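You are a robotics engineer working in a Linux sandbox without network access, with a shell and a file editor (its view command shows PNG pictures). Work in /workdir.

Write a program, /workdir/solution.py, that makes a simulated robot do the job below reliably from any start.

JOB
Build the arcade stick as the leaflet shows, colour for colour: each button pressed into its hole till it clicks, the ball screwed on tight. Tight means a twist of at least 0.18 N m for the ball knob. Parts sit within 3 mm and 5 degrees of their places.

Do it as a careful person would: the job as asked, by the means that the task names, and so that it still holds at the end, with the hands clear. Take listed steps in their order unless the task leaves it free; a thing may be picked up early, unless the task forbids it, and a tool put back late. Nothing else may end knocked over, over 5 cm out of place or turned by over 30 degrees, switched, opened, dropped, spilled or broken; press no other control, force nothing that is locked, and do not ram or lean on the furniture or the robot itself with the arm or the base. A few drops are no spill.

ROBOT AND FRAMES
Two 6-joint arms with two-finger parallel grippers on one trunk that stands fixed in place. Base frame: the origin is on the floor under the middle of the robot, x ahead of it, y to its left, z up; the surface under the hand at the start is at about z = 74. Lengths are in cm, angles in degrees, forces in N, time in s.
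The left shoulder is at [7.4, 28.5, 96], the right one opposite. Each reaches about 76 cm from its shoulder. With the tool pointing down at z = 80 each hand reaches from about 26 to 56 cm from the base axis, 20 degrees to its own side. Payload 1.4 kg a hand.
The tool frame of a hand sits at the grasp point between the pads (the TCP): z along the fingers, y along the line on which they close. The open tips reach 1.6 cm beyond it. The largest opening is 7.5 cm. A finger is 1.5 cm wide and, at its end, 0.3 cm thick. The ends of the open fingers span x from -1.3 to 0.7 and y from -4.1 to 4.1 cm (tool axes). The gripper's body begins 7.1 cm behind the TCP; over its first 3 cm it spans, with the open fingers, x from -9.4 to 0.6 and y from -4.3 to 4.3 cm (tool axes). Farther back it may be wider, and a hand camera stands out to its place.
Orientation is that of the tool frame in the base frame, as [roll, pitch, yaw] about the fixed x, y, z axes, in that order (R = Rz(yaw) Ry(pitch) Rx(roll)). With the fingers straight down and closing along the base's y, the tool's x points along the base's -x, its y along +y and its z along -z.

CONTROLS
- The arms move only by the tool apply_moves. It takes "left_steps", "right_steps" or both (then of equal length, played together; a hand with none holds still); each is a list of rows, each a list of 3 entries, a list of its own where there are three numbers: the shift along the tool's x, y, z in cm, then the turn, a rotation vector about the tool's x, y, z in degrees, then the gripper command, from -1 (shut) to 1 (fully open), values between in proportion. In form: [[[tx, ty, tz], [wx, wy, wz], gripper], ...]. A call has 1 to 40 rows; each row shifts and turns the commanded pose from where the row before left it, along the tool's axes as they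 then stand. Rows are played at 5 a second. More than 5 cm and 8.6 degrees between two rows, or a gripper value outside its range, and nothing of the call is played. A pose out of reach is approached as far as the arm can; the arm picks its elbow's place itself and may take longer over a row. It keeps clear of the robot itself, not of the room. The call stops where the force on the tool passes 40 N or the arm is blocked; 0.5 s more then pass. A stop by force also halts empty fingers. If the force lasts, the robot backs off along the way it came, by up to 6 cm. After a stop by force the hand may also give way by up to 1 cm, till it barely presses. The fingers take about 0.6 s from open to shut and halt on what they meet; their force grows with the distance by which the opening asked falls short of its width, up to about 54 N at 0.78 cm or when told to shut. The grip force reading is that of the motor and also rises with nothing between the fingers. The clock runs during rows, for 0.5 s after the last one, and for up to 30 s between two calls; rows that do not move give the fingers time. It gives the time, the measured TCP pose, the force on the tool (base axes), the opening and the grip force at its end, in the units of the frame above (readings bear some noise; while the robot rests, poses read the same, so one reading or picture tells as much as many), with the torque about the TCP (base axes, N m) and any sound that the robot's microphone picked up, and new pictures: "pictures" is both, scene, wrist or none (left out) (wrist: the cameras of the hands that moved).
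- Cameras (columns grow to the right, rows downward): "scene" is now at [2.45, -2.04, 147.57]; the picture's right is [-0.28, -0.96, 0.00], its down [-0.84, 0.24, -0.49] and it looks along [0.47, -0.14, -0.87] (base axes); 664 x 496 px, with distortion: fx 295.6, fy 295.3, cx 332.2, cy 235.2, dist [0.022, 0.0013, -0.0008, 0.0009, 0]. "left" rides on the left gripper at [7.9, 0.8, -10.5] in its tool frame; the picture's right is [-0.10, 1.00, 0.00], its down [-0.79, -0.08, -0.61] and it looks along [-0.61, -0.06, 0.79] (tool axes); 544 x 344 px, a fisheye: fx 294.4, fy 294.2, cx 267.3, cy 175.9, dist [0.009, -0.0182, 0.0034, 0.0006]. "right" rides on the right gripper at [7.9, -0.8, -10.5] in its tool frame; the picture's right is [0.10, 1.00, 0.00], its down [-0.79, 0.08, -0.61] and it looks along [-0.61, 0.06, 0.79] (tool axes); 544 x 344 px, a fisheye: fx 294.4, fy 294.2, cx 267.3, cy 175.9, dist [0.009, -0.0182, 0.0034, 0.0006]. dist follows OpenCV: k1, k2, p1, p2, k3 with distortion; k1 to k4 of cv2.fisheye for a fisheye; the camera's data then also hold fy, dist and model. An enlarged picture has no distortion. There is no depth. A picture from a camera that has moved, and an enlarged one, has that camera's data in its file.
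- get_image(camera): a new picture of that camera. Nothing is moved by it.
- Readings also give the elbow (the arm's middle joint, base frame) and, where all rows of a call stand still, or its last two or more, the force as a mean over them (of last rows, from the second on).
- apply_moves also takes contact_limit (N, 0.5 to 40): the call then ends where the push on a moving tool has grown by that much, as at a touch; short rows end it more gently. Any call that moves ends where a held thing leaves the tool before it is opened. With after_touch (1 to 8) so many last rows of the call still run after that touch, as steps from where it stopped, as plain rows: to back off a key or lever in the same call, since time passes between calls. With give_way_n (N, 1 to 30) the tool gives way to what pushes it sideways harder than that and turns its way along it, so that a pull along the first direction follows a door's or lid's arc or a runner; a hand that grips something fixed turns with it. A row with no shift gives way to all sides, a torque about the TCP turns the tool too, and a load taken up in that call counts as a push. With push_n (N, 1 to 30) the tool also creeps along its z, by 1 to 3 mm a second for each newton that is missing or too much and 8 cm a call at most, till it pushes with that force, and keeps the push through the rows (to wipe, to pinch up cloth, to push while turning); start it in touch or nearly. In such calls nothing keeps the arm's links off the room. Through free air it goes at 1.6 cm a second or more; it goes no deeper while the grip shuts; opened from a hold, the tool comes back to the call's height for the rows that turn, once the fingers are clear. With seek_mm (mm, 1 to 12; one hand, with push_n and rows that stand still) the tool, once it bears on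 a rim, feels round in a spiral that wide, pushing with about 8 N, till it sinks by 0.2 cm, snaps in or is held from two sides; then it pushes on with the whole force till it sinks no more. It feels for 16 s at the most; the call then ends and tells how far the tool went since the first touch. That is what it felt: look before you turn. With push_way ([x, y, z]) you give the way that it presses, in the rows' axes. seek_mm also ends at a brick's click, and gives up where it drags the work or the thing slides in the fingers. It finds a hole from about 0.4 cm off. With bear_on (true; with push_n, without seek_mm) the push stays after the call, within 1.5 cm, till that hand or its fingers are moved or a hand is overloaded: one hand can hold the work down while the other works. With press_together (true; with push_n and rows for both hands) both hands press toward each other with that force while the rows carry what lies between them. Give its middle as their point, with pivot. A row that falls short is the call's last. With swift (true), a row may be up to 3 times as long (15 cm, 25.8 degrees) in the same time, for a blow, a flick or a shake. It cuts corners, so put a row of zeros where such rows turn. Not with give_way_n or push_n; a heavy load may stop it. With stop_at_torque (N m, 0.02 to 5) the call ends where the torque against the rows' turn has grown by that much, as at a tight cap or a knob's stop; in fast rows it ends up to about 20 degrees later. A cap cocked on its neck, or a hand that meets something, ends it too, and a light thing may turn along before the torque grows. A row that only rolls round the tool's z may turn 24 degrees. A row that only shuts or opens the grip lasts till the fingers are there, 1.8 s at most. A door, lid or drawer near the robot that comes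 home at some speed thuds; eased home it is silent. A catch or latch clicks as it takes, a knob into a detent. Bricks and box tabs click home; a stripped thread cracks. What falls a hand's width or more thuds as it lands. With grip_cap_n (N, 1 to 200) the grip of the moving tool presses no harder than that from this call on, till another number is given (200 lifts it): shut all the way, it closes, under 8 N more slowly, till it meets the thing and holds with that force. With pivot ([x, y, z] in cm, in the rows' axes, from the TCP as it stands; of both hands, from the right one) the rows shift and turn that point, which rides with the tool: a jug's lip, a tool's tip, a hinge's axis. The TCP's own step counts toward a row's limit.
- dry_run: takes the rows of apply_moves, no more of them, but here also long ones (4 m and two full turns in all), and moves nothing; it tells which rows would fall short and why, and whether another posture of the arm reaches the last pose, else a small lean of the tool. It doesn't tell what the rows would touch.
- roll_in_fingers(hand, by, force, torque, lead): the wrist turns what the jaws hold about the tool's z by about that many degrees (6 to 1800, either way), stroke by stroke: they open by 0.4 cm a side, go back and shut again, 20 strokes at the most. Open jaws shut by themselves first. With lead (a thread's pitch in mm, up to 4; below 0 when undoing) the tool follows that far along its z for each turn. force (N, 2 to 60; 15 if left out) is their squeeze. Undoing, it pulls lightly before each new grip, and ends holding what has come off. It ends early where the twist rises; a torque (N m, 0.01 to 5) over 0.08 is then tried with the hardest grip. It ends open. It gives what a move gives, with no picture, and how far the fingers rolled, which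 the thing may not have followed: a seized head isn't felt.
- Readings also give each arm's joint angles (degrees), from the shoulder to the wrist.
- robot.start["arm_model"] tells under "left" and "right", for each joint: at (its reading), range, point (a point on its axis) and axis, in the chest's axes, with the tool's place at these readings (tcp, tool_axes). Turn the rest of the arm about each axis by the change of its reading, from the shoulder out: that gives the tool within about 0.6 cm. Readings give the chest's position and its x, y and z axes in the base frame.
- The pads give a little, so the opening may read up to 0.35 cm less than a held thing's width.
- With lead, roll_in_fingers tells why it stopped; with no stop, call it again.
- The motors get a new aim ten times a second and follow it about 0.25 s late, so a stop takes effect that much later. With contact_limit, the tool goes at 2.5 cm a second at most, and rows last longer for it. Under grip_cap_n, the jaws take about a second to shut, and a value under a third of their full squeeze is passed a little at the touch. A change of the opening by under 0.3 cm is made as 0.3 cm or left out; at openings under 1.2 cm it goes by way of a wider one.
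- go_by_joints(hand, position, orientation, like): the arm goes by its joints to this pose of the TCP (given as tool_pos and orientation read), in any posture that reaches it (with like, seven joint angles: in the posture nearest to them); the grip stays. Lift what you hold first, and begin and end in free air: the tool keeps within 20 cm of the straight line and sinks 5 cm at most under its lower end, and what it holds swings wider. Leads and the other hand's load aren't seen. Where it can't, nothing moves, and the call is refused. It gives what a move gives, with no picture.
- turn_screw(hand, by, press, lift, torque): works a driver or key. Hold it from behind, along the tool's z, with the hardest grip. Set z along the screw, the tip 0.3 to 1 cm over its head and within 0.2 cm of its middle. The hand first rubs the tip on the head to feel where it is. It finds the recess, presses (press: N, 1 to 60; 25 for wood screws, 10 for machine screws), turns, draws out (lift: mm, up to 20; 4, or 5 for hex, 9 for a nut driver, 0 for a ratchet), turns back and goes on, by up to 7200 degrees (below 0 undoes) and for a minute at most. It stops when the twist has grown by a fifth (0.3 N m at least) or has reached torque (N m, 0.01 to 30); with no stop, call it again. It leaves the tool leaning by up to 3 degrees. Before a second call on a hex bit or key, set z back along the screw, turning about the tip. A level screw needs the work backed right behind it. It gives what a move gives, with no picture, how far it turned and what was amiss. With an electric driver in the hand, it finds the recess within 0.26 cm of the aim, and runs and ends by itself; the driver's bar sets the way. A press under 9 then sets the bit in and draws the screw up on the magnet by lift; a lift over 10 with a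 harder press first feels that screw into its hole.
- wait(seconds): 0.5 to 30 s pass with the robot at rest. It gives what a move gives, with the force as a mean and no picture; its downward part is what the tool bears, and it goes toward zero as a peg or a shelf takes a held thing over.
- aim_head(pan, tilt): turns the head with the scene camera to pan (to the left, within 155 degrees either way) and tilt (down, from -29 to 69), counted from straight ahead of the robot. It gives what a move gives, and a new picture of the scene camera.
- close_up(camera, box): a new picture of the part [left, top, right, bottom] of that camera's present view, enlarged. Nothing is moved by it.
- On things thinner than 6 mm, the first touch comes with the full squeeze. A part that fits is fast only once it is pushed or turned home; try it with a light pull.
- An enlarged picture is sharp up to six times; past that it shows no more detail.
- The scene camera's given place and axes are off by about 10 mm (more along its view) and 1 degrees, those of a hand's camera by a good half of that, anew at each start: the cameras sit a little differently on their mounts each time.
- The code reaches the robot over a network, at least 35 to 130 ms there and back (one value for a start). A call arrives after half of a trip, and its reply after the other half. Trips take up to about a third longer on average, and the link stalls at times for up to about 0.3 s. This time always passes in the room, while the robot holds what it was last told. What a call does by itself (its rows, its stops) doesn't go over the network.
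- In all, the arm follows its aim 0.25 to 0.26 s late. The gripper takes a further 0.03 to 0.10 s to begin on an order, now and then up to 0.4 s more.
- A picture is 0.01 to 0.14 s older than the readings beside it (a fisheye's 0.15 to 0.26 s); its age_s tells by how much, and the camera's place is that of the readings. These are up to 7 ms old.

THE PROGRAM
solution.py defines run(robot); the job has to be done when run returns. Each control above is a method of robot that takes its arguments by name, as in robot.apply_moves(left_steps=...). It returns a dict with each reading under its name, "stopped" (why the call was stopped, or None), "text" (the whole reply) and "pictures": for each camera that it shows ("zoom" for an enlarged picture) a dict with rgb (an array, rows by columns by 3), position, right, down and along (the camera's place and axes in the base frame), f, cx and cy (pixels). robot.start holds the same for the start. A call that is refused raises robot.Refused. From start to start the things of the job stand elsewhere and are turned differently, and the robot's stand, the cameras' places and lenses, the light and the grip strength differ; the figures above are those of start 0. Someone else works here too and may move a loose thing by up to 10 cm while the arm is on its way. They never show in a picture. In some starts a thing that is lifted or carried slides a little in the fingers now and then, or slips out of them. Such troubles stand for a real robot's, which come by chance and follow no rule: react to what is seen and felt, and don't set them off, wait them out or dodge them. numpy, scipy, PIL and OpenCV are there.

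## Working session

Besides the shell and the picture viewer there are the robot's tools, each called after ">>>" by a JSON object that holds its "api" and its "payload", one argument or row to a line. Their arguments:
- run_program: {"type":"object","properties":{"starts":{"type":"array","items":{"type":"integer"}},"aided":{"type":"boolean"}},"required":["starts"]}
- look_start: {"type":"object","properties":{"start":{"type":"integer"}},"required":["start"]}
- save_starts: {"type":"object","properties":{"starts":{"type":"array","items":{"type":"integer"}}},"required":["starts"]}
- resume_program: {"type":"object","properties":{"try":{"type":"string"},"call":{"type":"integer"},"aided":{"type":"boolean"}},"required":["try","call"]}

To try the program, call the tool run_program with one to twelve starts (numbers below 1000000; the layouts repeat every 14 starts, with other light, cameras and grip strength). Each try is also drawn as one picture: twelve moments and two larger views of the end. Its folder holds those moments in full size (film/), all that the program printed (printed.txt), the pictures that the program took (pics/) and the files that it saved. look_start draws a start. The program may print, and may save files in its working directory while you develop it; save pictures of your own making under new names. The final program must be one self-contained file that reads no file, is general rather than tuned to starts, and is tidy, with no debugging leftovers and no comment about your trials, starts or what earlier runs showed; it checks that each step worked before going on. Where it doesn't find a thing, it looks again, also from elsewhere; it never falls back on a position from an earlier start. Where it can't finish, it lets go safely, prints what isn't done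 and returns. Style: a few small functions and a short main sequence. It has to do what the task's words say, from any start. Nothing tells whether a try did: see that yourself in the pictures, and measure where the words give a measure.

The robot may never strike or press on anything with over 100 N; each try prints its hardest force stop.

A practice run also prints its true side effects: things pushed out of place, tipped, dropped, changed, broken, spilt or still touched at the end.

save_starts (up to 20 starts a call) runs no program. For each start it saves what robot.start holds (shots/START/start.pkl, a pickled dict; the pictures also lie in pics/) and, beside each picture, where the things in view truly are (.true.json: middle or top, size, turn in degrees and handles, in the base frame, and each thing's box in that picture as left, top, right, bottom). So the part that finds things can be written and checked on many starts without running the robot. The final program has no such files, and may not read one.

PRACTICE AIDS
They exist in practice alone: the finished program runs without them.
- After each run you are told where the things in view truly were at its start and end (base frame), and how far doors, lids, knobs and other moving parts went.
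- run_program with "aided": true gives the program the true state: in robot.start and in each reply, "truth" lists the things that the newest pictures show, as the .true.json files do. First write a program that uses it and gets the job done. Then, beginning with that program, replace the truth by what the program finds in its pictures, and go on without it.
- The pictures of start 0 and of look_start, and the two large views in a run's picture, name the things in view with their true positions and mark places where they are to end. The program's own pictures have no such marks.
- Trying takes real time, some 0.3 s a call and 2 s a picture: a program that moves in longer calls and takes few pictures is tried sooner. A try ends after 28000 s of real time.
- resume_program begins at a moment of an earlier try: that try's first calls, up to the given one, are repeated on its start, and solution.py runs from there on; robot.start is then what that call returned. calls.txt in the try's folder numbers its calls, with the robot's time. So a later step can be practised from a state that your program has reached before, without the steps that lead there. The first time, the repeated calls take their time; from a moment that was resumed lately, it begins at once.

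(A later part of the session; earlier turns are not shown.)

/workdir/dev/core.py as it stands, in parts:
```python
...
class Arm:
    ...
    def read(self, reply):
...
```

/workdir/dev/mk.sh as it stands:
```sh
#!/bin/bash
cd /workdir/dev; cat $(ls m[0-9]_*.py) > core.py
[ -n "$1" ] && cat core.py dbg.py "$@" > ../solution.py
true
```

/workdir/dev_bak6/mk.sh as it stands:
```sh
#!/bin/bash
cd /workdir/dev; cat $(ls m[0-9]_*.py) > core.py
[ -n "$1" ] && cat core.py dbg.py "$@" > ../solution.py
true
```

```bash
cd /workdir/dev; cat m4_shape.py m5_scene.py m6_plan.py; cat dbg.py; cat full.py
```

```text
# ---------------------------------------------------------------- parts in pictures

class Shape:
    """A turned part. Its profile runs counter-clockwise, as (radius, height above its foot)."""

    def __init__(self, name, profile, lying=None):
        corners = np.array(profile, float)
        self.name, self.lying = name, lying
        self.radius, self.height = corners.max(0)
        fine = np.vstack([np.linspace(a, b, int(np.linalg.norm(b - a) / 0.12) + 2)[:-1]
                          for a, b in zip(corners, np.roll(corners, -1, 0))])
        along = unit(np.roll(fine, -1, 0) - fine)
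        around = np.array([level(a) for a in range(0, 360, 4)])
        self.skin = fine[:, None, :1] * around + fine[:, None, 1:] * UP
        self.normals = along[:, None, 1:] * around - along[:, None, :1] * UP
        before = np.roll(along, 1, 0)
        self.creases = ((before[:, 0] * along[:, 1] - before[:, 1] * along[:, 0] > 0.4) & (fine[:, 0] > 0.05))[:, None]
        self.tangents = np.cross(UP, around) + 0 * self.skin
        solid = cv2.fillPoly(np.zeros((500, 500), np.uint8), [np.int32(corners * 100 + 20)], 1)
        solid[:, :20] = solid[:, 20:21]
        self.solid = cv2.erode(solid, np.ones((3, 3)))

    def hidden(self, points, eye):
        path = points[:, None] + np.arange(0.04, 4, 0.06)[:, None] * unit(eye - points)[:, None]
        cells = np.clip(np.array([path[..., 2], np.hypot(path[..., 0], path[..., 1])]) * 100 + 20.5, 0, 499)
        return self.solid[tuple(cells.astype(int))].any(1)

    def outline(self, eye):
        """The points where the surface turns away from the eye or has a crease, and their normals."""
        facing = (self.normals * (eye - self.skin)).sum(2, keepdims=True)
        points, normals = [], []
        for axis in (0, 1):
            other = np.roll(facing, 1, axis)
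            edge = (facing * other < 0)[..., 0] & (np.hypot(self.skin[..., 0], self.skin[..., 1]) > 0.05)
            share = abs(facing) / (abs(facing) + abs(other) + 1e-9)
            points.append((self.skin + axis * share * (np.roll(self.skin, 1, 1) - self.skin))[edge])
            normals.append((self.normals + share * (np.roll(self.normals, 1, axis) - self.normals))[edge])
        crease = self.creases & (np.minimum(facing, np.roll(facing, 1, 0))[..., 0] > 0.12 * np.linalg.norm(eye))
        points.append(self.skin[crease])
        normals.append(np.cross(self.tangents[crease], eye - self.skin[crease]))
        points, normals = np.vstack(points), unit(np.vstack(normals))
        even = np.unique(np.floor(points / 0.1 + 0.37), axis=0, return_index=True)[1]
        seen = even[~self.hidden(points[even], eye)]
        return points[seen], normals[seen]

    def face(self, eye):
        """Points spread over the side that the eye sees."""
        squarely = (self.normals * unit(eye - self.skin)).sum(2) > 0.25
        points = self.skin[squarely & (np.hypot(self.skin[..., 0], self.skin[..., 1]) > 0.4)]
        points = points[::len(points) // 150 + 1]
        return points[~self.hidden(points, eye)]

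    def resting(self, spot, heading=None):
        """The pose with its middle over a spot of a surface: standing, or lying toward a heading."""
        if heading is None:
            return pose(spot)
        tilt, height = self.lying
        R = turn(UP * heading) @ turn([0, tilt, 0])
        return pose(spot + UP * height - R[:, 2] * self.height / 2, R)

    def tumbled(self, spot):
        """Poses with its middle over a spot of a surface, tilted every way."""
        middle = UP * self.height / 2
        return [pose(spot + middle, turn(tilt * level(a))) @ pose(-middle)
                for tilt in range(15, 180, 15) for a in np.arange(0, 360, 18 / np.sin(np.radians(tilt)))]

    def flipped(self, T):
        return T @ pose(UP * self.height, turn([180, 0, 0]))


BUTTON = Shape("button", [(0, 0), (1.26, 0), (1.457, 0.24), (1.457, 2.0), (1.65, 2.0), (1.65, 2.22), (1.518, 2.36),
                          (1.29, 2.36), (1.29, 2.2), (1.23, 2.2)]
               + [(1.23 * k, 3.0 - 0.32 * k * k) for k in np.linspace(1, 0, 7)], lying=(83.5, 1.6))
SLEEVE = Shape("sleeve", [(0.465, 0), (0.7, 0), (0.7, 2.6), (0.465, 2.6)], lying=(90, 0.7))
WASHER = Shape("washer", [(0.746, 0), (1.9, 0), (1.9, 0.22), (0.746, 0.22)])
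BALL = Shape("ball", [(0, 0)] + [(1.75 * np.sin(a), 1.58 - 1.75 * np.cos(a)) for a in np.linspace(0.445, np.pi, 40)])


class Fingertips:
    """The outer edges of the fingers' ends, in the tool's frame."""
    height = 0.0

    def __init__(self, width):
        width += 0.21 * (width > 0.5)  # the pads stand proud of the fingers
        edge = np.array([(0.455 - 0.18 * z, z) for z in np.arange(0, 1.41, 0.05)]
                        + [(0.19, 1.45), (0.176, 1.5), (0.148, 1.56), (0.12, 1.605), (0.08, 1.63)])
        self.points = np.vstack([np.insert(edge * [side, 1] + [side * width / 2, 0], 0, 0.55, 1) for side in (-1, 1)])
        self.along = np.vstack([np.insert(np.gradient(edge, axis=0) * [side, 1], 0, 0, 1) for side in (-1, 1)])

    def outline(self, eye):
        return self.points, unit(np.cross(self.along, eye - self.points))


# Per colour: its range of hues and its least strength.
HUES = {"red": (-25, 11, 0.36), "orange": (3, 50, 0.22), "yellow": (33, 70, 0.36),
        "green": (85, 165, 0.36), "blue": (200, 250, 0.36)}


def tinted(rgb, colour):
    """Which of these pixels have the colour."""
    hsv = cv2.cvtColor(np.float32(rgb).reshape(1, -1, 3), cv2.COLOR_RGB2HSV).reshape(rgb.shape)
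    hue, strength, light = np.moveaxis(hsv, -1, 0)
    if colour == "white":
        return (strength < 0.3) & (light > 40)
    low, high, least = HUES[colour]
    return ((hue - low) % 360 < high - low) & (strength > least) & (light > 22)


def colour_share(view, shape, T, colour):
    """How much of a part at pose T has the colour, leaving out what glare has bleached."""
    points = apply(T, shape.face(apply(inv(T), view.T[:3, 3])))
    uv = view.pixel(points[view.shows(points)])
    if len(uv) == 0:
        return 0.0
    rgb = sample(view.rgb, uv)
    right = tinted(rgb, colour) & view.inside(uv)
    return right.mean() / max((right | (rgb.min(1) < 140)).mean(), 0.08)


def trace(view, shape, T):
    """The outline of a part at pose T: its points, their pixels and the way across it there."""
    camera = inv(T) @ view.T
    points, normals = shape.outline(camera[:3, 3])
    shown = view.shows(apply(T, points))
    points, normals = points[shown], normals[shown]
    return points, view.pixel(points, camera), unit((normals @ camera[:3, :3])[:, :2])


def edge_field(rgb, sigma):
    """The direction of the picture's edges, as the cosine and sine of twice their angle."""
    dy, dx = np.gradient(blur(rgb, max(1.0, sigma / 3)), axis=(0, 1))
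    xx, yy, xy = (dx * dx).sum(2), (dy * dy).sum(2), (dx * dy).sum(2)
    return blur(np.dstack([xx - yy, 2 * xy]) / (xx + yy + 12)[..., None], sigma)


def search(view, shape, poses, span, depths=(0,), colour=None):
    """Slides each pose, at each depth, across the line of sight by up to `span`; gives the likeliest ones first."""
    sight = poses[0][:3, 3] - view.T[:3, 3]
    side = unit(np.cross(sight, view.T[:3, 1]))
    steps = np.arange(-span, span + 0.01, 0.1)
    shifts = np.array(list(itertools.product(steps, steps, depths))) @ [side, unit(np.cross(sight, side)), unit(sight)]
    field = edge_field(view.rgb, 0.05 * view.f / np.linalg.norm(sight))
    tint = np.float32(tinted(view.rgb, colour)) if colour else None
    found = []
    for T in poses:
        points, _, across = (a[::2] for a in trace(view, shape, T))
        doubled = np.c_[across[:, 0] ** 2 - across[:, 1] ** 2, 2 * across[:, 0] * across[:, 1]]
        uv = view.pixel(apply(T, points) + shifts[:, None])
        score = ((sample(field, uv) * doubled).sum(2) * view.inside(uv)).mean(1)
        if colour:
            face = apply(T, shape.face(apply(inv(T), view.T[:3, 3]))[::4])
            score += 0.3 * sample(tint, view.pixel(face + shifts[:, None])).mean(1)
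        best = score.reshape(-1, len(depths)).argmax(0) * len(depths) + np.arange(len(depths))
        found += [(score[k], shifted(T, shifts[k])) for k in best]
    return [T for _, T in sorted(found, key=lambda pair: -pair[0])]


def find_edges(image, uv, across, reach):
    """Looks `reach` pixels to either side of each pixel for the strongest sharp step of colour."""
    steps = np.arange(-reach - 4.5, reach + 4.6, 0.5)
    line = sample(image, uv[:, None] + steps[:, None] * across[:, None])
    slope, steps = np.linalg.norm(line[:, 4:] - line[:, :-4], axis=2), steps[9:-9]
    far_low, low, top, high, far_high = (slope[:, 7 + k:][:, :len(steps)] for k in (-7, -1, 0, 1, 7))
    peak = (top >= low) & (top >= high) & (top > 7) & (top > 1.8 * np.minimum(far_low, far_high))
    best = np.arange(len(uv)), (peak * top * (1 - 0.6 * (steps / (reach + 0.1)) ** 2)).argmax(1)
    offset = steps + 0.25 * np.clip((high - low) / (2 * top - low - high + 1e-6), -1, 1)
    return uv + offset[best][:, None] * across, peak.any(1)


def fit_part(view, shape, T, doubt):
    """Moves a part's pose till its outline fits; also tells what share of the outline does."""
    image, middle = blur(view.rgb, 0.8), pose(UP * shape.height / 2)
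    per_cm = view.f / np.linalg.norm(T[:3, 3] - view.T[:3, 3])
    x, doubt = np.zeros(6), np.array(doubt, float)

    def moved(x):
        tilt = (x[3:] * doubt[3:]) @ T[:3, :3] * [1, 1, 0]
        return pose(x[:3] * doubt[:3]) @ T @ middle @ pose(R=turn(tilt)) @ inv(middle)

    for reach in np.maximum(per_cm * np.array([0.12, 0.09, 0.06, 0.04]), 2).round():
        points, uv, across = trace(view, shape, moved(x))
        found, good = find_edges(image, uv, across, reach)
        good &= view.inside(uv)

        def misses(x):
            return ((view.pixel(apply(moved(x), points)) - found) * across).sum(1)[good]

        x = least_squares(lambda x: np.r_[soft(misses(x) / (0.15 * reach + 0.1)), x], x, max_nfev=10).x
    return moved(x), (abs(misses(x)) < max(0.8, 0.03 * per_cm)).sum() / len(points)


def best_fit(view, shape, colour, poses, span, depths, doubt):
    """The pose within `span` of one of these (the likeliest first), and the shares of its outline and face that fit."""
    def distance(T):
        return np.linalg.norm(apply(T, UP * shape.height / 2) - view.T[:3, 3])

    guesses = search(view, shape, poses[:1], span, (0,), colour) + search(view, shape, poses, span, depths, colour)[:10]
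    fits = [fit_part(view, shape, T, doubt) for T in guesses]
    T, share = max(fits, key=lambda fit: fit[1] - 0.1 * abs(distance(fit[0]) - distance(poses[0])))
    return T, share, colour_share(view, shape, T, colour)


def see(view, shape, colour, poses, span, depths=(0,), doubt=(0.4, 0.4, 0.4, 2, 2, 2)):
    """The pose of a part that is about at one of these poses, or None."""
    T, share, tint = best_fit(view, shape, colour, poses, span, depths, doubt)
    least_share, least_tint = (0.47, 0.7) if colour == "white" else (0.55, 0.3)
    return T if share > (least_share if tint > least_tint else 1 if shape is BUTTON else 0.8) else None


# ---------------------------------------------------------------- the head's camera

BUTTON_COLOURS = ("red", "yellow", "green", "white")
BOARD_MIDDLE, BOARD_HALF = np.array([-0.8, 0.0]), np.array([16.0, 27.5])


class Part:
    def __init__(self, shape, colour, T):
        self.shape, self.colour, self.T = shape, colour, T

    def __str__(self):
        return f"{self.colour} {self.shape.name}"

    @property
    def middle(self):
        return apply(self.T, UP * self.shape.height / 2)

    @property
    def likenesses(self):
        """The poses that look the same: sleeve and washer have no top or bottom."""
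        return [self.T, self.shape.flipped(self.T)] if self.shape in (SLEEVE, WASHER) else [self.T]


def floor_z(point):
    """The height of what lies under a point: the case, the board or the table."""
    if (abs(point[:2]) < CASE_HALF).all():
        return 0.0
    return BOARD_Z if (abs(point[:2] - BOARD_MIDDLE) < BOARD_HALF + 0.5).all() else TABLE_Z


def grounded(view, uv, height):
    """Where the thing at this pixel is, if it is that high above what it rests on."""
    for z in (0.0, BOARD_Z, TABLE_Z):
        point = view.on_plane(uv, z + height)
        if floor_z(point) >= z:
            return point


def grid(xs, ys, step):
    return np.stack(np.meshgrid(np.arange(*xs, step), np.arange(*ys, step), 0.0, indexing="ij"), -1)[:, :, 0]


def best_match(image, templates):
    """The score, the index and the corner of the template (with its mask) that matches best."""
    found = []
    for index, (template, mask) in enumerate(templates):
        match = np.nan_to_num(cv2.matchTemplate(image, template, cv2.TM_CCOEFF_NORMED, mask=np.uint8(mask)), posinf=0)
        found.append((match.max(), index, np.unravel_index(match.argmax(), match.shape)))
    return max(found)


class Head:
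    """The scene camera. It is used while the arms are parked."""

    def __init__(self, robot):
        self.robot, self.to_case = robot, None
        self.aims = itertools.cycle(((0, 50), (-20, 45), (20, 45), (0, 60)))
        self.turn()

    def turn(self):
        pan, tilt = next(self.aims)
        self.lens = self.robot.aim_head(pan=pan, tilt=tilt)["pictures"]["scene"]

    def find_case(self, filled):
        """Finds the case where it last was or, failing that, anywhere; gives a close view of it."""
        for attempt in range(self.to_case is None, 6):
            if attempt > 1:
                self.turn()
            if attempt:
                self.to_case = inv(self.guess_case(filled))
            view = self.look(np.zeros(3), 11)
            if attempt:
                swing_to_panel(view, 2.25, filled)
            if fit_panel(view, (3, 3)) > 360:
                self.to_case = view.T @ inv(camera_pose(self.lens))
                return view
        raise Trouble("the case was not found")

    def guess_case(self, filled):
        """About where the case is, in the base frame."""
        view = View(self.robot.get_image(camera="scene")["pictures"]["scene"])
        table, window = grid((25, 100), (-55, 55), 0.3) + UP * (74 - TABLE_Z), grid((-15, 15), (-15, 15), 0.3)
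        turns = turn(np.outer(np.arange(-45, 46, 3), UP))
        panels = [panel_colours(window @ R, filled) for R in turns]
        _, index, corner = best_match(sample(view.rgb, view.pixel(table)), [(blur(c, 0.8), m) for c, m in panels])
        return pose(table[corner] - window[0, 0], turns[index])

    def look(self, point, half_angle):
        T = self.to_case @ camera_pose(self.lens)
        view = enlarge(self.robot, "scene", self.lens, apply(inv(T), point), half_angle)
        view.T = T
        return view

    def read_leaflet(self):
        """The buttons' colours, hole by hole, from the drawing that shows the stick from above."""
        window, scales = grid((-4.5, 4.5), (-6, 6), 0.07), np.arange(0.3, 0.41, 0.015)
< truncated lines 306-329 >
...52, 52), step) + UP * (TABLE_Z + 2))
    rgb, blobs = blur(sample(view.rgb, uv), 0.7), []
    around = cv2.medianBlur(np.uint8(rgb), 81) + 1.0
    light = around.mean(2)
    for colour in BUTTON_COLOURS + ("blue", "orange"):
        mask = tinted(rgb, colour)
        if colour in ("blue", "orange"):
            mask |= tinted(100 * rgb / around, colour)
        if colour in ("white", "orange"):
            mask &= (rgb.min(2) if colour == "white" else 1.06 * rgb.max(2)) > np.minimum(1.3 * light, 240)
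        disc = cv2.getStructuringElement(cv2.MORPH_ELLIPSE, {"white": (9, 9), "orange": (4, 10)}.get(colour, (4, 4)))
        mask = np.float32(cv2.morphologyEx(np.uint8(mask & view.inside(uv)), cv2.MORPH_OPEN, disc))
        density = blur(mask, 1.0 / step)
        peaks = (density > (0.08 if colour == "blue" else 0.22)) & (density == cv2.dilate(density, np.ones((25, 25))))
        peaks &= blur(mask, 2.5 / step) < 0.5
        spots = cv2.connectedComponentsWithStats(cv2.dilate(np.uint8(peaks), np.ones((9, 9))))[3][1:]
        blobs += [(colour, grounded(view, uv[int(row), int(column)], 1.8)) for column, row in spots]
    return blobs


def inspect(eye, shape, colour, point):
    """The loose part near this point, seen from close up, or None."""
    view, spot = eye.look(point, 9), np.r_[point[:2], floor_z(point)]
    poses = [shape.resting(spot)] + [shape.resting(spot, a) for a in range(0, 360, 15) if shape.lying]
    T = see(view, shape, colour, poses, 1.2, doubt=(0.2, 0.2, 0.2, 0.2, 0.2, 8))
    if T is None:
        if shape is not BUTTON:
            return None
        T, share, tint = best_fit(view, shape, colour, shape.tumbled(spot), 1.2, (0,), (0.3, 0.3, 0.3, 8, 8, 8))
        if share < 0.56 or tint < 0.7:
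            return None
    middle = Part(shape, colour, T).middle
    height = shape.height / 2 + 0.8 * (shape is WASHER) if abs(T[2, 2]) > 0.9 else shape.lying[1]
    return Part(shape, colour, shifted(T, grounded(view, view.pixel(middle), height) - middle))


# ---------------------------------------------------------------- planning

# Per part: the height at which it is held, and how far beyond the TCP that is.
HOLDS = {BUTTON: (2.1, 0.9), SLEEVE: (1.4, 1.2), WASHER: (0.1, 1.15), BALL: (1.58, 0.6)}
# Per part, the height of its foot: where it meets its seat, where it is let go and where it ends.
LEVELS = {BUTTON: (0.0, -0.8, -2.0), SLEEVE: (3.5, 1.2, -0.1), WASHER: (3.5, 1.2, 0.0), BALL: (3.5, 3.1, 2.5)}
SHORTFALLS = {BUTTON: 0.15, SLEEVE: 0.7, WASHER: 0.8, BALL: 0.2}  # how much higher it may be let go if it sticks
PUSHES = {BUTTON: 5.0, SLEEVE: 3.0, WASHER: 2.5, BALL: 2.5}  # N, the most that is used to get it there
PICK_ROOM, SEAT_ROOM = 1.7, 0.6  # by how much the fingers open wider than a part
LEANS = np.arange(-180, 180, 4)
SPINS = pose(R=turn(np.outer(np.arange(-180, 180, 7.5), UP)))
DICE = np.random.default_rng(0)
SIGHT_LINE = np.vstack([np.linspace((7.9, 0.8 * y, -10.5), (2.6, 1.2 * y, -3.3), 5) for y in (-1, 1)])
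FIXTURES = [(*STICK[:2], 0.5, 3.5), (-6.8, 18, 0.8, BOARD_Z + 0.9), (-6.8, -18, 0.8, BOARD_Z + 0.9)]
STOPOVERS = ([(-6.3, y) for y in (-10, -5, 0, 5, 10)] + [(-13.3, y) for y in range(-24, 25, 6)]
             + [(x, y) for x in (-20, -26, -32) for y in range(-24, 25, 6)])


def clearance(points, posts):
    """How far these points are from table, board, case, leaflet and posts (x, y, radius, top)."""
    def box(middle, half, top):
        gaps = np.concatenate([abs(points[..., :2] - middle) - half, points[..., 2:] - top], -1)
        return np.linalg.norm(np.maximum(gaps, 0), axis=-1) + np.minimum(gaps.max(-1), 0)

    x, y, z = np.moveaxis(points, -1, 0)
    gaps = [z - TABLE_Z, 20 - x, box(0, CASE_HALF, 0), box(BOARD_MIDDLE, BOARD_HALF, BOARD_Z)]
    return np.min(gaps + [np.maximum(np.hypot(x - a, y - b) - radius, z - top) for a, b, radius, top in posts], 0)


def awkwardness(arm, tools, width, posts):
    """How poor each of these poses of the tool is for this arm; infinite where it can't be used."""
    q = arm.joints(tools)
    slack = np.minimum(arm.leeway(q), arm.leeway(arm.joints(shifted(tools, 4 * UP))) + 1)
    usable = (slack > 0) & (tools[..., 2, 2] < 0.1)
    tools, q = tools[usable], q[usable]
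    points = apply(forward(q), hand_points(width))
    x, _, z = np.moveaxis(points + arm.shoulder[:3, 3], -1, 0)
    gap = np.min([clearance(apply(tools, np.vstack([hand_points(width), SIGHT_LINE])), posts).min(-1),
                  np.maximum(x - TRUNK_FRONT, z - TRUNK_TOP).min(-1),
                  np.linalg.norm(points[..., :2], axis=-1).min(-1) - SHOULDER_ROOM], 0)
    costs = np.full(slack.shape, np.inf)
    costs[usable] = (np.where(gap > -0.15, 0.4 / np.maximum(gap, 0.012), np.inf) + 5 / np.maximum(slack[usable] - 3, 0.15)
                     + (q[:, 4] / 70) ** 2 + (q[:, 5] / 110) ** 2 + 1 + tools[:, 2, 2])
    return costs


def best_spin(arm, T, hold, width, posts):
    """The pose T of a turned part, spun about its axis as suits the hand that has it in this hold."""
    costs = awkwardness(arm, T @ SPINS @ inv(hold), width, posts)
    if np.isinf(costs.min()):
        raise Trouble(f"the {arm.side} hand has no room there")
    return T @ SPINS[costs.argmin()]


def free_spots(posts):
    """Where a part may be put down for a new grip, the roomiest first."""
    spots = [np.array([x, y, floor_z(np.array([x, y]))]) for x, y in STOPOVERS]
    room = [min(np.hypot(spot[0] - x, spot[1] - y) - radius for x, y, radius, _ in posts) for spot in spots]
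    return [spots[k] for k in np.argsort(room)[::-1] if room[k] > (2.2 if spots[k][2] == 0 else 3.5)]


def first_leg(arms, part, seat, stops, posts, whim):
    """The easiest way of a part to its seat, with new grips at these stops where they help.

    Gives its cost and, for its first leg, the arm, the part's pose in the tool's frame,
    its pose at the start and that at the stop, which is None for the seat.
    """
    shape, starts = part.shape, part.likenesses
    height, depth = HOLDS[shape]
    holds = [inv(tool_pose(UP * height, 0, lean, depth)) for lean in LEANS]
    grasps = SPINS @ np.linalg.inv(holds)[:, None]
    places = [shifted(pose(seat), UP * LEVELS[shape][1]), *stops, *starts]
    rooms = [SEAT_ROOM] + [PICK_ROOM] * (len(places) - 1)
    costs = np.array([[awkwardness(arm, T @ grasps, 2 * shape.radius + room, posts).min(1)
                       for T, room in zip(places, rooms)] for arm in arms])
    flatness = np.maximum(abs(LEANS) - 28, 0) / 7 if shape is WASHER else np.maximum(abs(LEANS - 8) - 32, 0) / 10
    costs[:, 0] += np.where(flatness < 2.7, flatness ** 2, np.inf)  # the more it leans, the less the camera sees
    legs = 4 + costs[:, :, None] + costs[:, None, :-len(starts)]  # by arm, from, to, lean
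    to_go = np.r_[0, np.full(len(stops), np.inf)]
    for _ in range(3):
        to_go = np.minimum(to_go, (legs.min((0, 3))[:-len(starts)] + to_go).min(1))
    totals = legs[:, -len(starts):] + to_go[:, None] + DICE.uniform(0, whim, (len(arms), 1, 1, len(LEANS)))
    totals[:, :, 0] += 5 * whim
    arm, start, stop, lean = np.unravel_index(totals.argmin(), totals.shape)
    return totals.min(), arms[arm], holds[lean], starts[start], places[stop] if stop else None


def plan(arms, parts, seat, posts, whim):
    """The first leg for the part that is easiest to bring; `whim` favours other ways, above all a new grip."""
    shape, spots = parts[0].shape, free_spots(posts)
    standing = [shape.resting(spot) for spot in spots if shape is not WASHER]
    lying = [shape.resting(spot, a) for spot in spots[:8] for a in range(0, 360, 45) if shape.lying and spot[2] < 0]
    for stops, enough in (([], 13), (standing, 26), (standing + lying, np.inf)):
        ways = [first_leg(arms, part, seat, stops, apart_from(part, posts), whim) + (part,) for part in parts]
        cost, *leg = min(ways, key=lambda way: way[0])
        if cost < enough:
            return leg
    raise Trouble(f"no hand can bring the {parts[0]} to its place")


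def apart_from(part, posts):
    return [post for post in posts if np.linalg.norm(post[:2] - part.middle[:2]) > 1.4]




# ---- debugging
import pickle,traceback,time,builtins,os
np.set_printoptions(precision=2,suppress=True,linewidth=220)
LOG=[];_f=None;G={'n':0,'t':0,'C':None,'last':None}
def say(*a):
    global _f
    if _f is None: _f=open('dbg.txt','w')
    builtins.print(*a,file=_f,flush=True)
def print(*a):
    say('>>>',*a,*G.pop('pr',[]))
    if not str(a[0]).startswith('Setback'): builtins.print(*a)
def keep(tag,view=None,**kw):
    if view is not None:
        kw.update(rgb=view.rgb.astype(np.uint8),f=view.f,centre=view.centre,T=view.T.copy(),jaws=view.jaws)
    LOG.append(tag)
    pickle.dump(dict(tag=tag,**kw),open(f'k{len(LOG):03d}_{tag}.pkl','wb'));return len(LOG)
def notes(r): return [l for l in r['text'].split('\n') if not l.startswith(('left_','right_','left joints','right joints','chest','head','t:'))]
class Spy:
    def __init__(s,r): s.r=r;s.start=r.start;s.Refused=r.Refused
    def __getattr__(s,name):
        def f(**kw):
            r=getattr(s.r,name)(**kw);G['n']+=1;G['t']=r.get('t',G['t'])
            if 'truth' in r: G['last']=r['truth']
            if name not in('get_image','aim_head','close_up'):
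                n=[l[:200] for l in notes(r) if not l.startswith('stops so far')]
                if n: say('   !!',G['n'],name,n)
            return r
        return f
def true(name,near):
    if not G['last'] or G['C'] is None: return ''
    c=[t for t in G['last'] if 'case' in t['name']]
    if c: G['C']=pose(np.r_[c[0]['centre'][:2],80],turn(UP*(c[0]['yaw']+90)))
    L=[(apply(inv(G['C']),t['centre']),t.get('tilt'),t.get('yaw')) for t in G['last'] if name in t['name']]
    return min(L,key=lambda t:np.linalg.norm(t[0]-near)) if L else ''
def wrap(name,before=None,after=None,owner=None):
    f=getattr(owner,name) if owner else globals()[name]
    def g(*a,**k):
        if before: before(*a,**k)
        r=f(*a,**k)
        if after: after(r,*a,**k)
        return r
    setattr(owner,name,g) if owner else globals().__setitem__(name,g)
def st(a): return f'tool {a.tool[:3,3]} dq {a.sent-a.q} F {a.reply[a.side+"_force"]} w {a.width} {a.reply[a.side+"_grasp_force"]}'
def _see(r,view,shape,colour,poses,span,depths,doubt):
    T,share,tint=r;m=apply(T,UP*shape.height/2);import sys;who=sys._getframe(2).f_code.co_name
    if who=='see':
        who=sys._getframe(3).f_code.co_name;ok=share>((.47 if colour=='white' else 0.55) if tint>(0.7 if colour=='white' else 0.3) else 1 if shape is BUTTON else .8)
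    elif who=='inspect': ok=share>.55 and tint>.7;who='tumbled'
    else: ok=share>(.38 if tint>.6 else .52)
    n=keep(who,view,P=T,shape=shape.name,colour=colour,poses=poses,a=(span,depths,doubt),k={})
    say(f'    k{n} {who} {colour} {shape.name}','OK' if ok else 'none',f'{share:.2f} {tint:.2f}',m,'d',m-apply(poses[0],UP*shape.height/2),f'tilt {angle(T[:3,2],UP):.1f}',true(shape.name,m))
wrap('best_fit',after=_see)
def _fp0(view,*a): G['T']=view.T
def _fp(r,view,*a):
    import sys;who=sys._getframe(2).f_code.co_name;n=keep(who,view) if who=='find_panel' or r<300 else 0
    if who!='calibrate' or r<320: say(f'    k{n} {who} marks',r,'cam z',round(view.T[2,3],1),to_vector(view.T@inv(G['T'])) if who=='find_case' else '')
wrap('fit_panel',before=_fp0,after=_fp)
wrap('find_panel',after=lambda r,a,p:say('      offset',apply(a.offset,p)-p,to_vector(a.offset)[3:]))
wrap('survey',after=lambda r,eye:say('    survey',*[f'{c[0]}({p[0]:.0f},{p[1]:.0f})' for c,p in r]))
wrap('plan',after=lambda r,*a,**k:say('  plan',r[0].side,'lean',round(angle(inv(r[1])[:3,2],-UP)),'from',r[2][:3,3],'to',None if r[3] is None else (r[3][:3,3],r[3][:3,2])))
wrap('pick',after=lambda r,a,*x:say('    picked',st(a)))
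_feel=feel_down
def feel_down(a,goal,*x):
    G['fd']=(goal,[],a.borne);r='EXC'
    try:
        r=_feel(a,goal,*x);return r
    finally:
        say('    feel',r if r=='EXC' else round(r,2),len(G['fd'][1]),'foot',(a.tool@a.hold)[:3,3]-goal,'|',*G['fd'][1][:-1]);G['fd']=None
def _s0(*a): G['nudges']=0
def _s1(r,a,T,tol):
    if G['nudges']>7: say('      settle',G['nudges'],T[:3,3]-a.tool[:3,3])
wrap('settle',before=_s0,after=_s1,owner=Arm)
def _wu(r,q,f): G['force']=-f[2]
wrap('wind_up',after=_wu)
def _pl(r,a,path,*x,**k):
    G['nudges']=G.get('nudges',0)+1;F=G.pop('force',0)
    if G.get('fd'):
        e=(a.tool@a.hold)[:3,3]-G['fd'][0];G['fd'][1].append(f'{e[2]:.1f}{"w" if len(path)>1 else ""}({10*np.hypot(*e[:2]):.1f}'+(f',{F:g}:{a.borne-G["fd"][2]:.0f})' if F else ')'))
    elif F: G.setdefault('pr',[]).append(f'{F:.0f}:{a.borne:.0f}{apply(a.tool,(.45,0,1.6)).round(1)}');G['pa']=a
    if k.get('pace')==4: G['sk']=f'{a.twist} {st(a)}'
wrap('play',after=_pl,owner=Arm)
def _pr(r,arms,hole,posts): say('  press',G['pa'].side,round(angle(G['pa'].tool[:3,2],-UP)),hole,*G.pop('pr'))
wrap('press',after=_pr)
wrap('twist',after=lambda r,a,t,g:say(f'    stroke {r:.2f}',len(t),g,G['sk']))
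wrap('widest_stroke',after=lambda r,*a:say('  stroke',r[0].side,len(r[1]),round(angle(r[1][0][:3,2],-UP))))
def _ck(j,shape,colour,seat):
    say(f'== {colour} {shape.name} {seat} call {G["n"]} t {G["t"]} wall {time.time()-G["w"]:.0f}')
    skip=('robot','reply','lens','aims')
    pickle.dump(dict(n=G['n'],C=G['C'],arms=[{k:v for k,v in vars(a).items() if k not in skip} for a in j.arms],to_case=j.head.to_case,
        lens={k:v for k,v in j.head.lens.items()},fitted=[(p.shape.name,p.colour,p.T) for p in j.fitted],posts=j.posts,colours=G['colours']),open(f'ck{G["n"]}.pkl','wb'))
wrap('bring',before=_ck,owner=Job)
def _pp(r,j):
    G['colours']=r;say('leaflet',r,'case',inv(j.head.to_case)[:3,3])
    for a in j.arms: say(' ',a.side,len(a.sightings),a.errors[:6])
wrap('prepare',after=_pp,owner=Job)
def resume(robot,f):
    d=pickle.load(open('/workdir/runs/'+f,'rb'));j=Job.__new__(Job);j.arms=[];G.update(n=d['n'],C=d['C'],colours=d['colours'])
    for v in d['arms']:
        a=Arm.__new__(Arm);a.aim_known=True;a.__dict__.update(v);a.aim=v.get('aim',forward(a.sent));a.robot=robot;a.lens=robot.get_image(camera=a.side)['pictures'][a.side];a.read(robot.wait(seconds=.5));j.arms.append(a)
    h=j.head=Head.__new__(Head);h.robot=robot;h.to_case=d['to_case'];h.lens=d['lens'];h.aims=itertools.cycle(((-20,45),(20,45),(0,60),(0,50)))
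    j.fitted=[Part(globals()[n.upper()],c,T) for n,c,T in d['fitted']];j.posts=d['posts'];return j
def rest_of(j,upto=11):
    steps=[lambda c=c,h=h:j.fit_button(c,h) for c,h in zip(G['colours'],HOLES)]+[lambda:j.slip_on(SLEEVE,'blue'),lambda:j.slip_on(WASHER,'orange'),lambda:j.fit_ball('blue')]
    for s in steps[len(j.fitted):upto]: s()
    print('done')
main=run
def run(robot):
    G['w']=time.time();c=[t for t in robot.start.get('truth',[]) if 'case' in t['name']]
    if c: G['C']=pose(np.r_[c[0]['centre'][:2],80],turn(UP*(c[0]['yaw']+90)))
    try: main(Spy(robot))
    except Exception: print(traceback.format_exc())
    say('end call',G['n'],'t',G['t'],'wall',round(time.time()-G['w']))
```

```bash
cd /workdir/dev; ./mk.sh full.py; python3 -c "import ast;ast.parse(open('../solution.py').read())"; python3 -m pyflakes core.py 2>/dev/null | head; wc -l ../solution.py
```

```text
1465 ../solution.py
```

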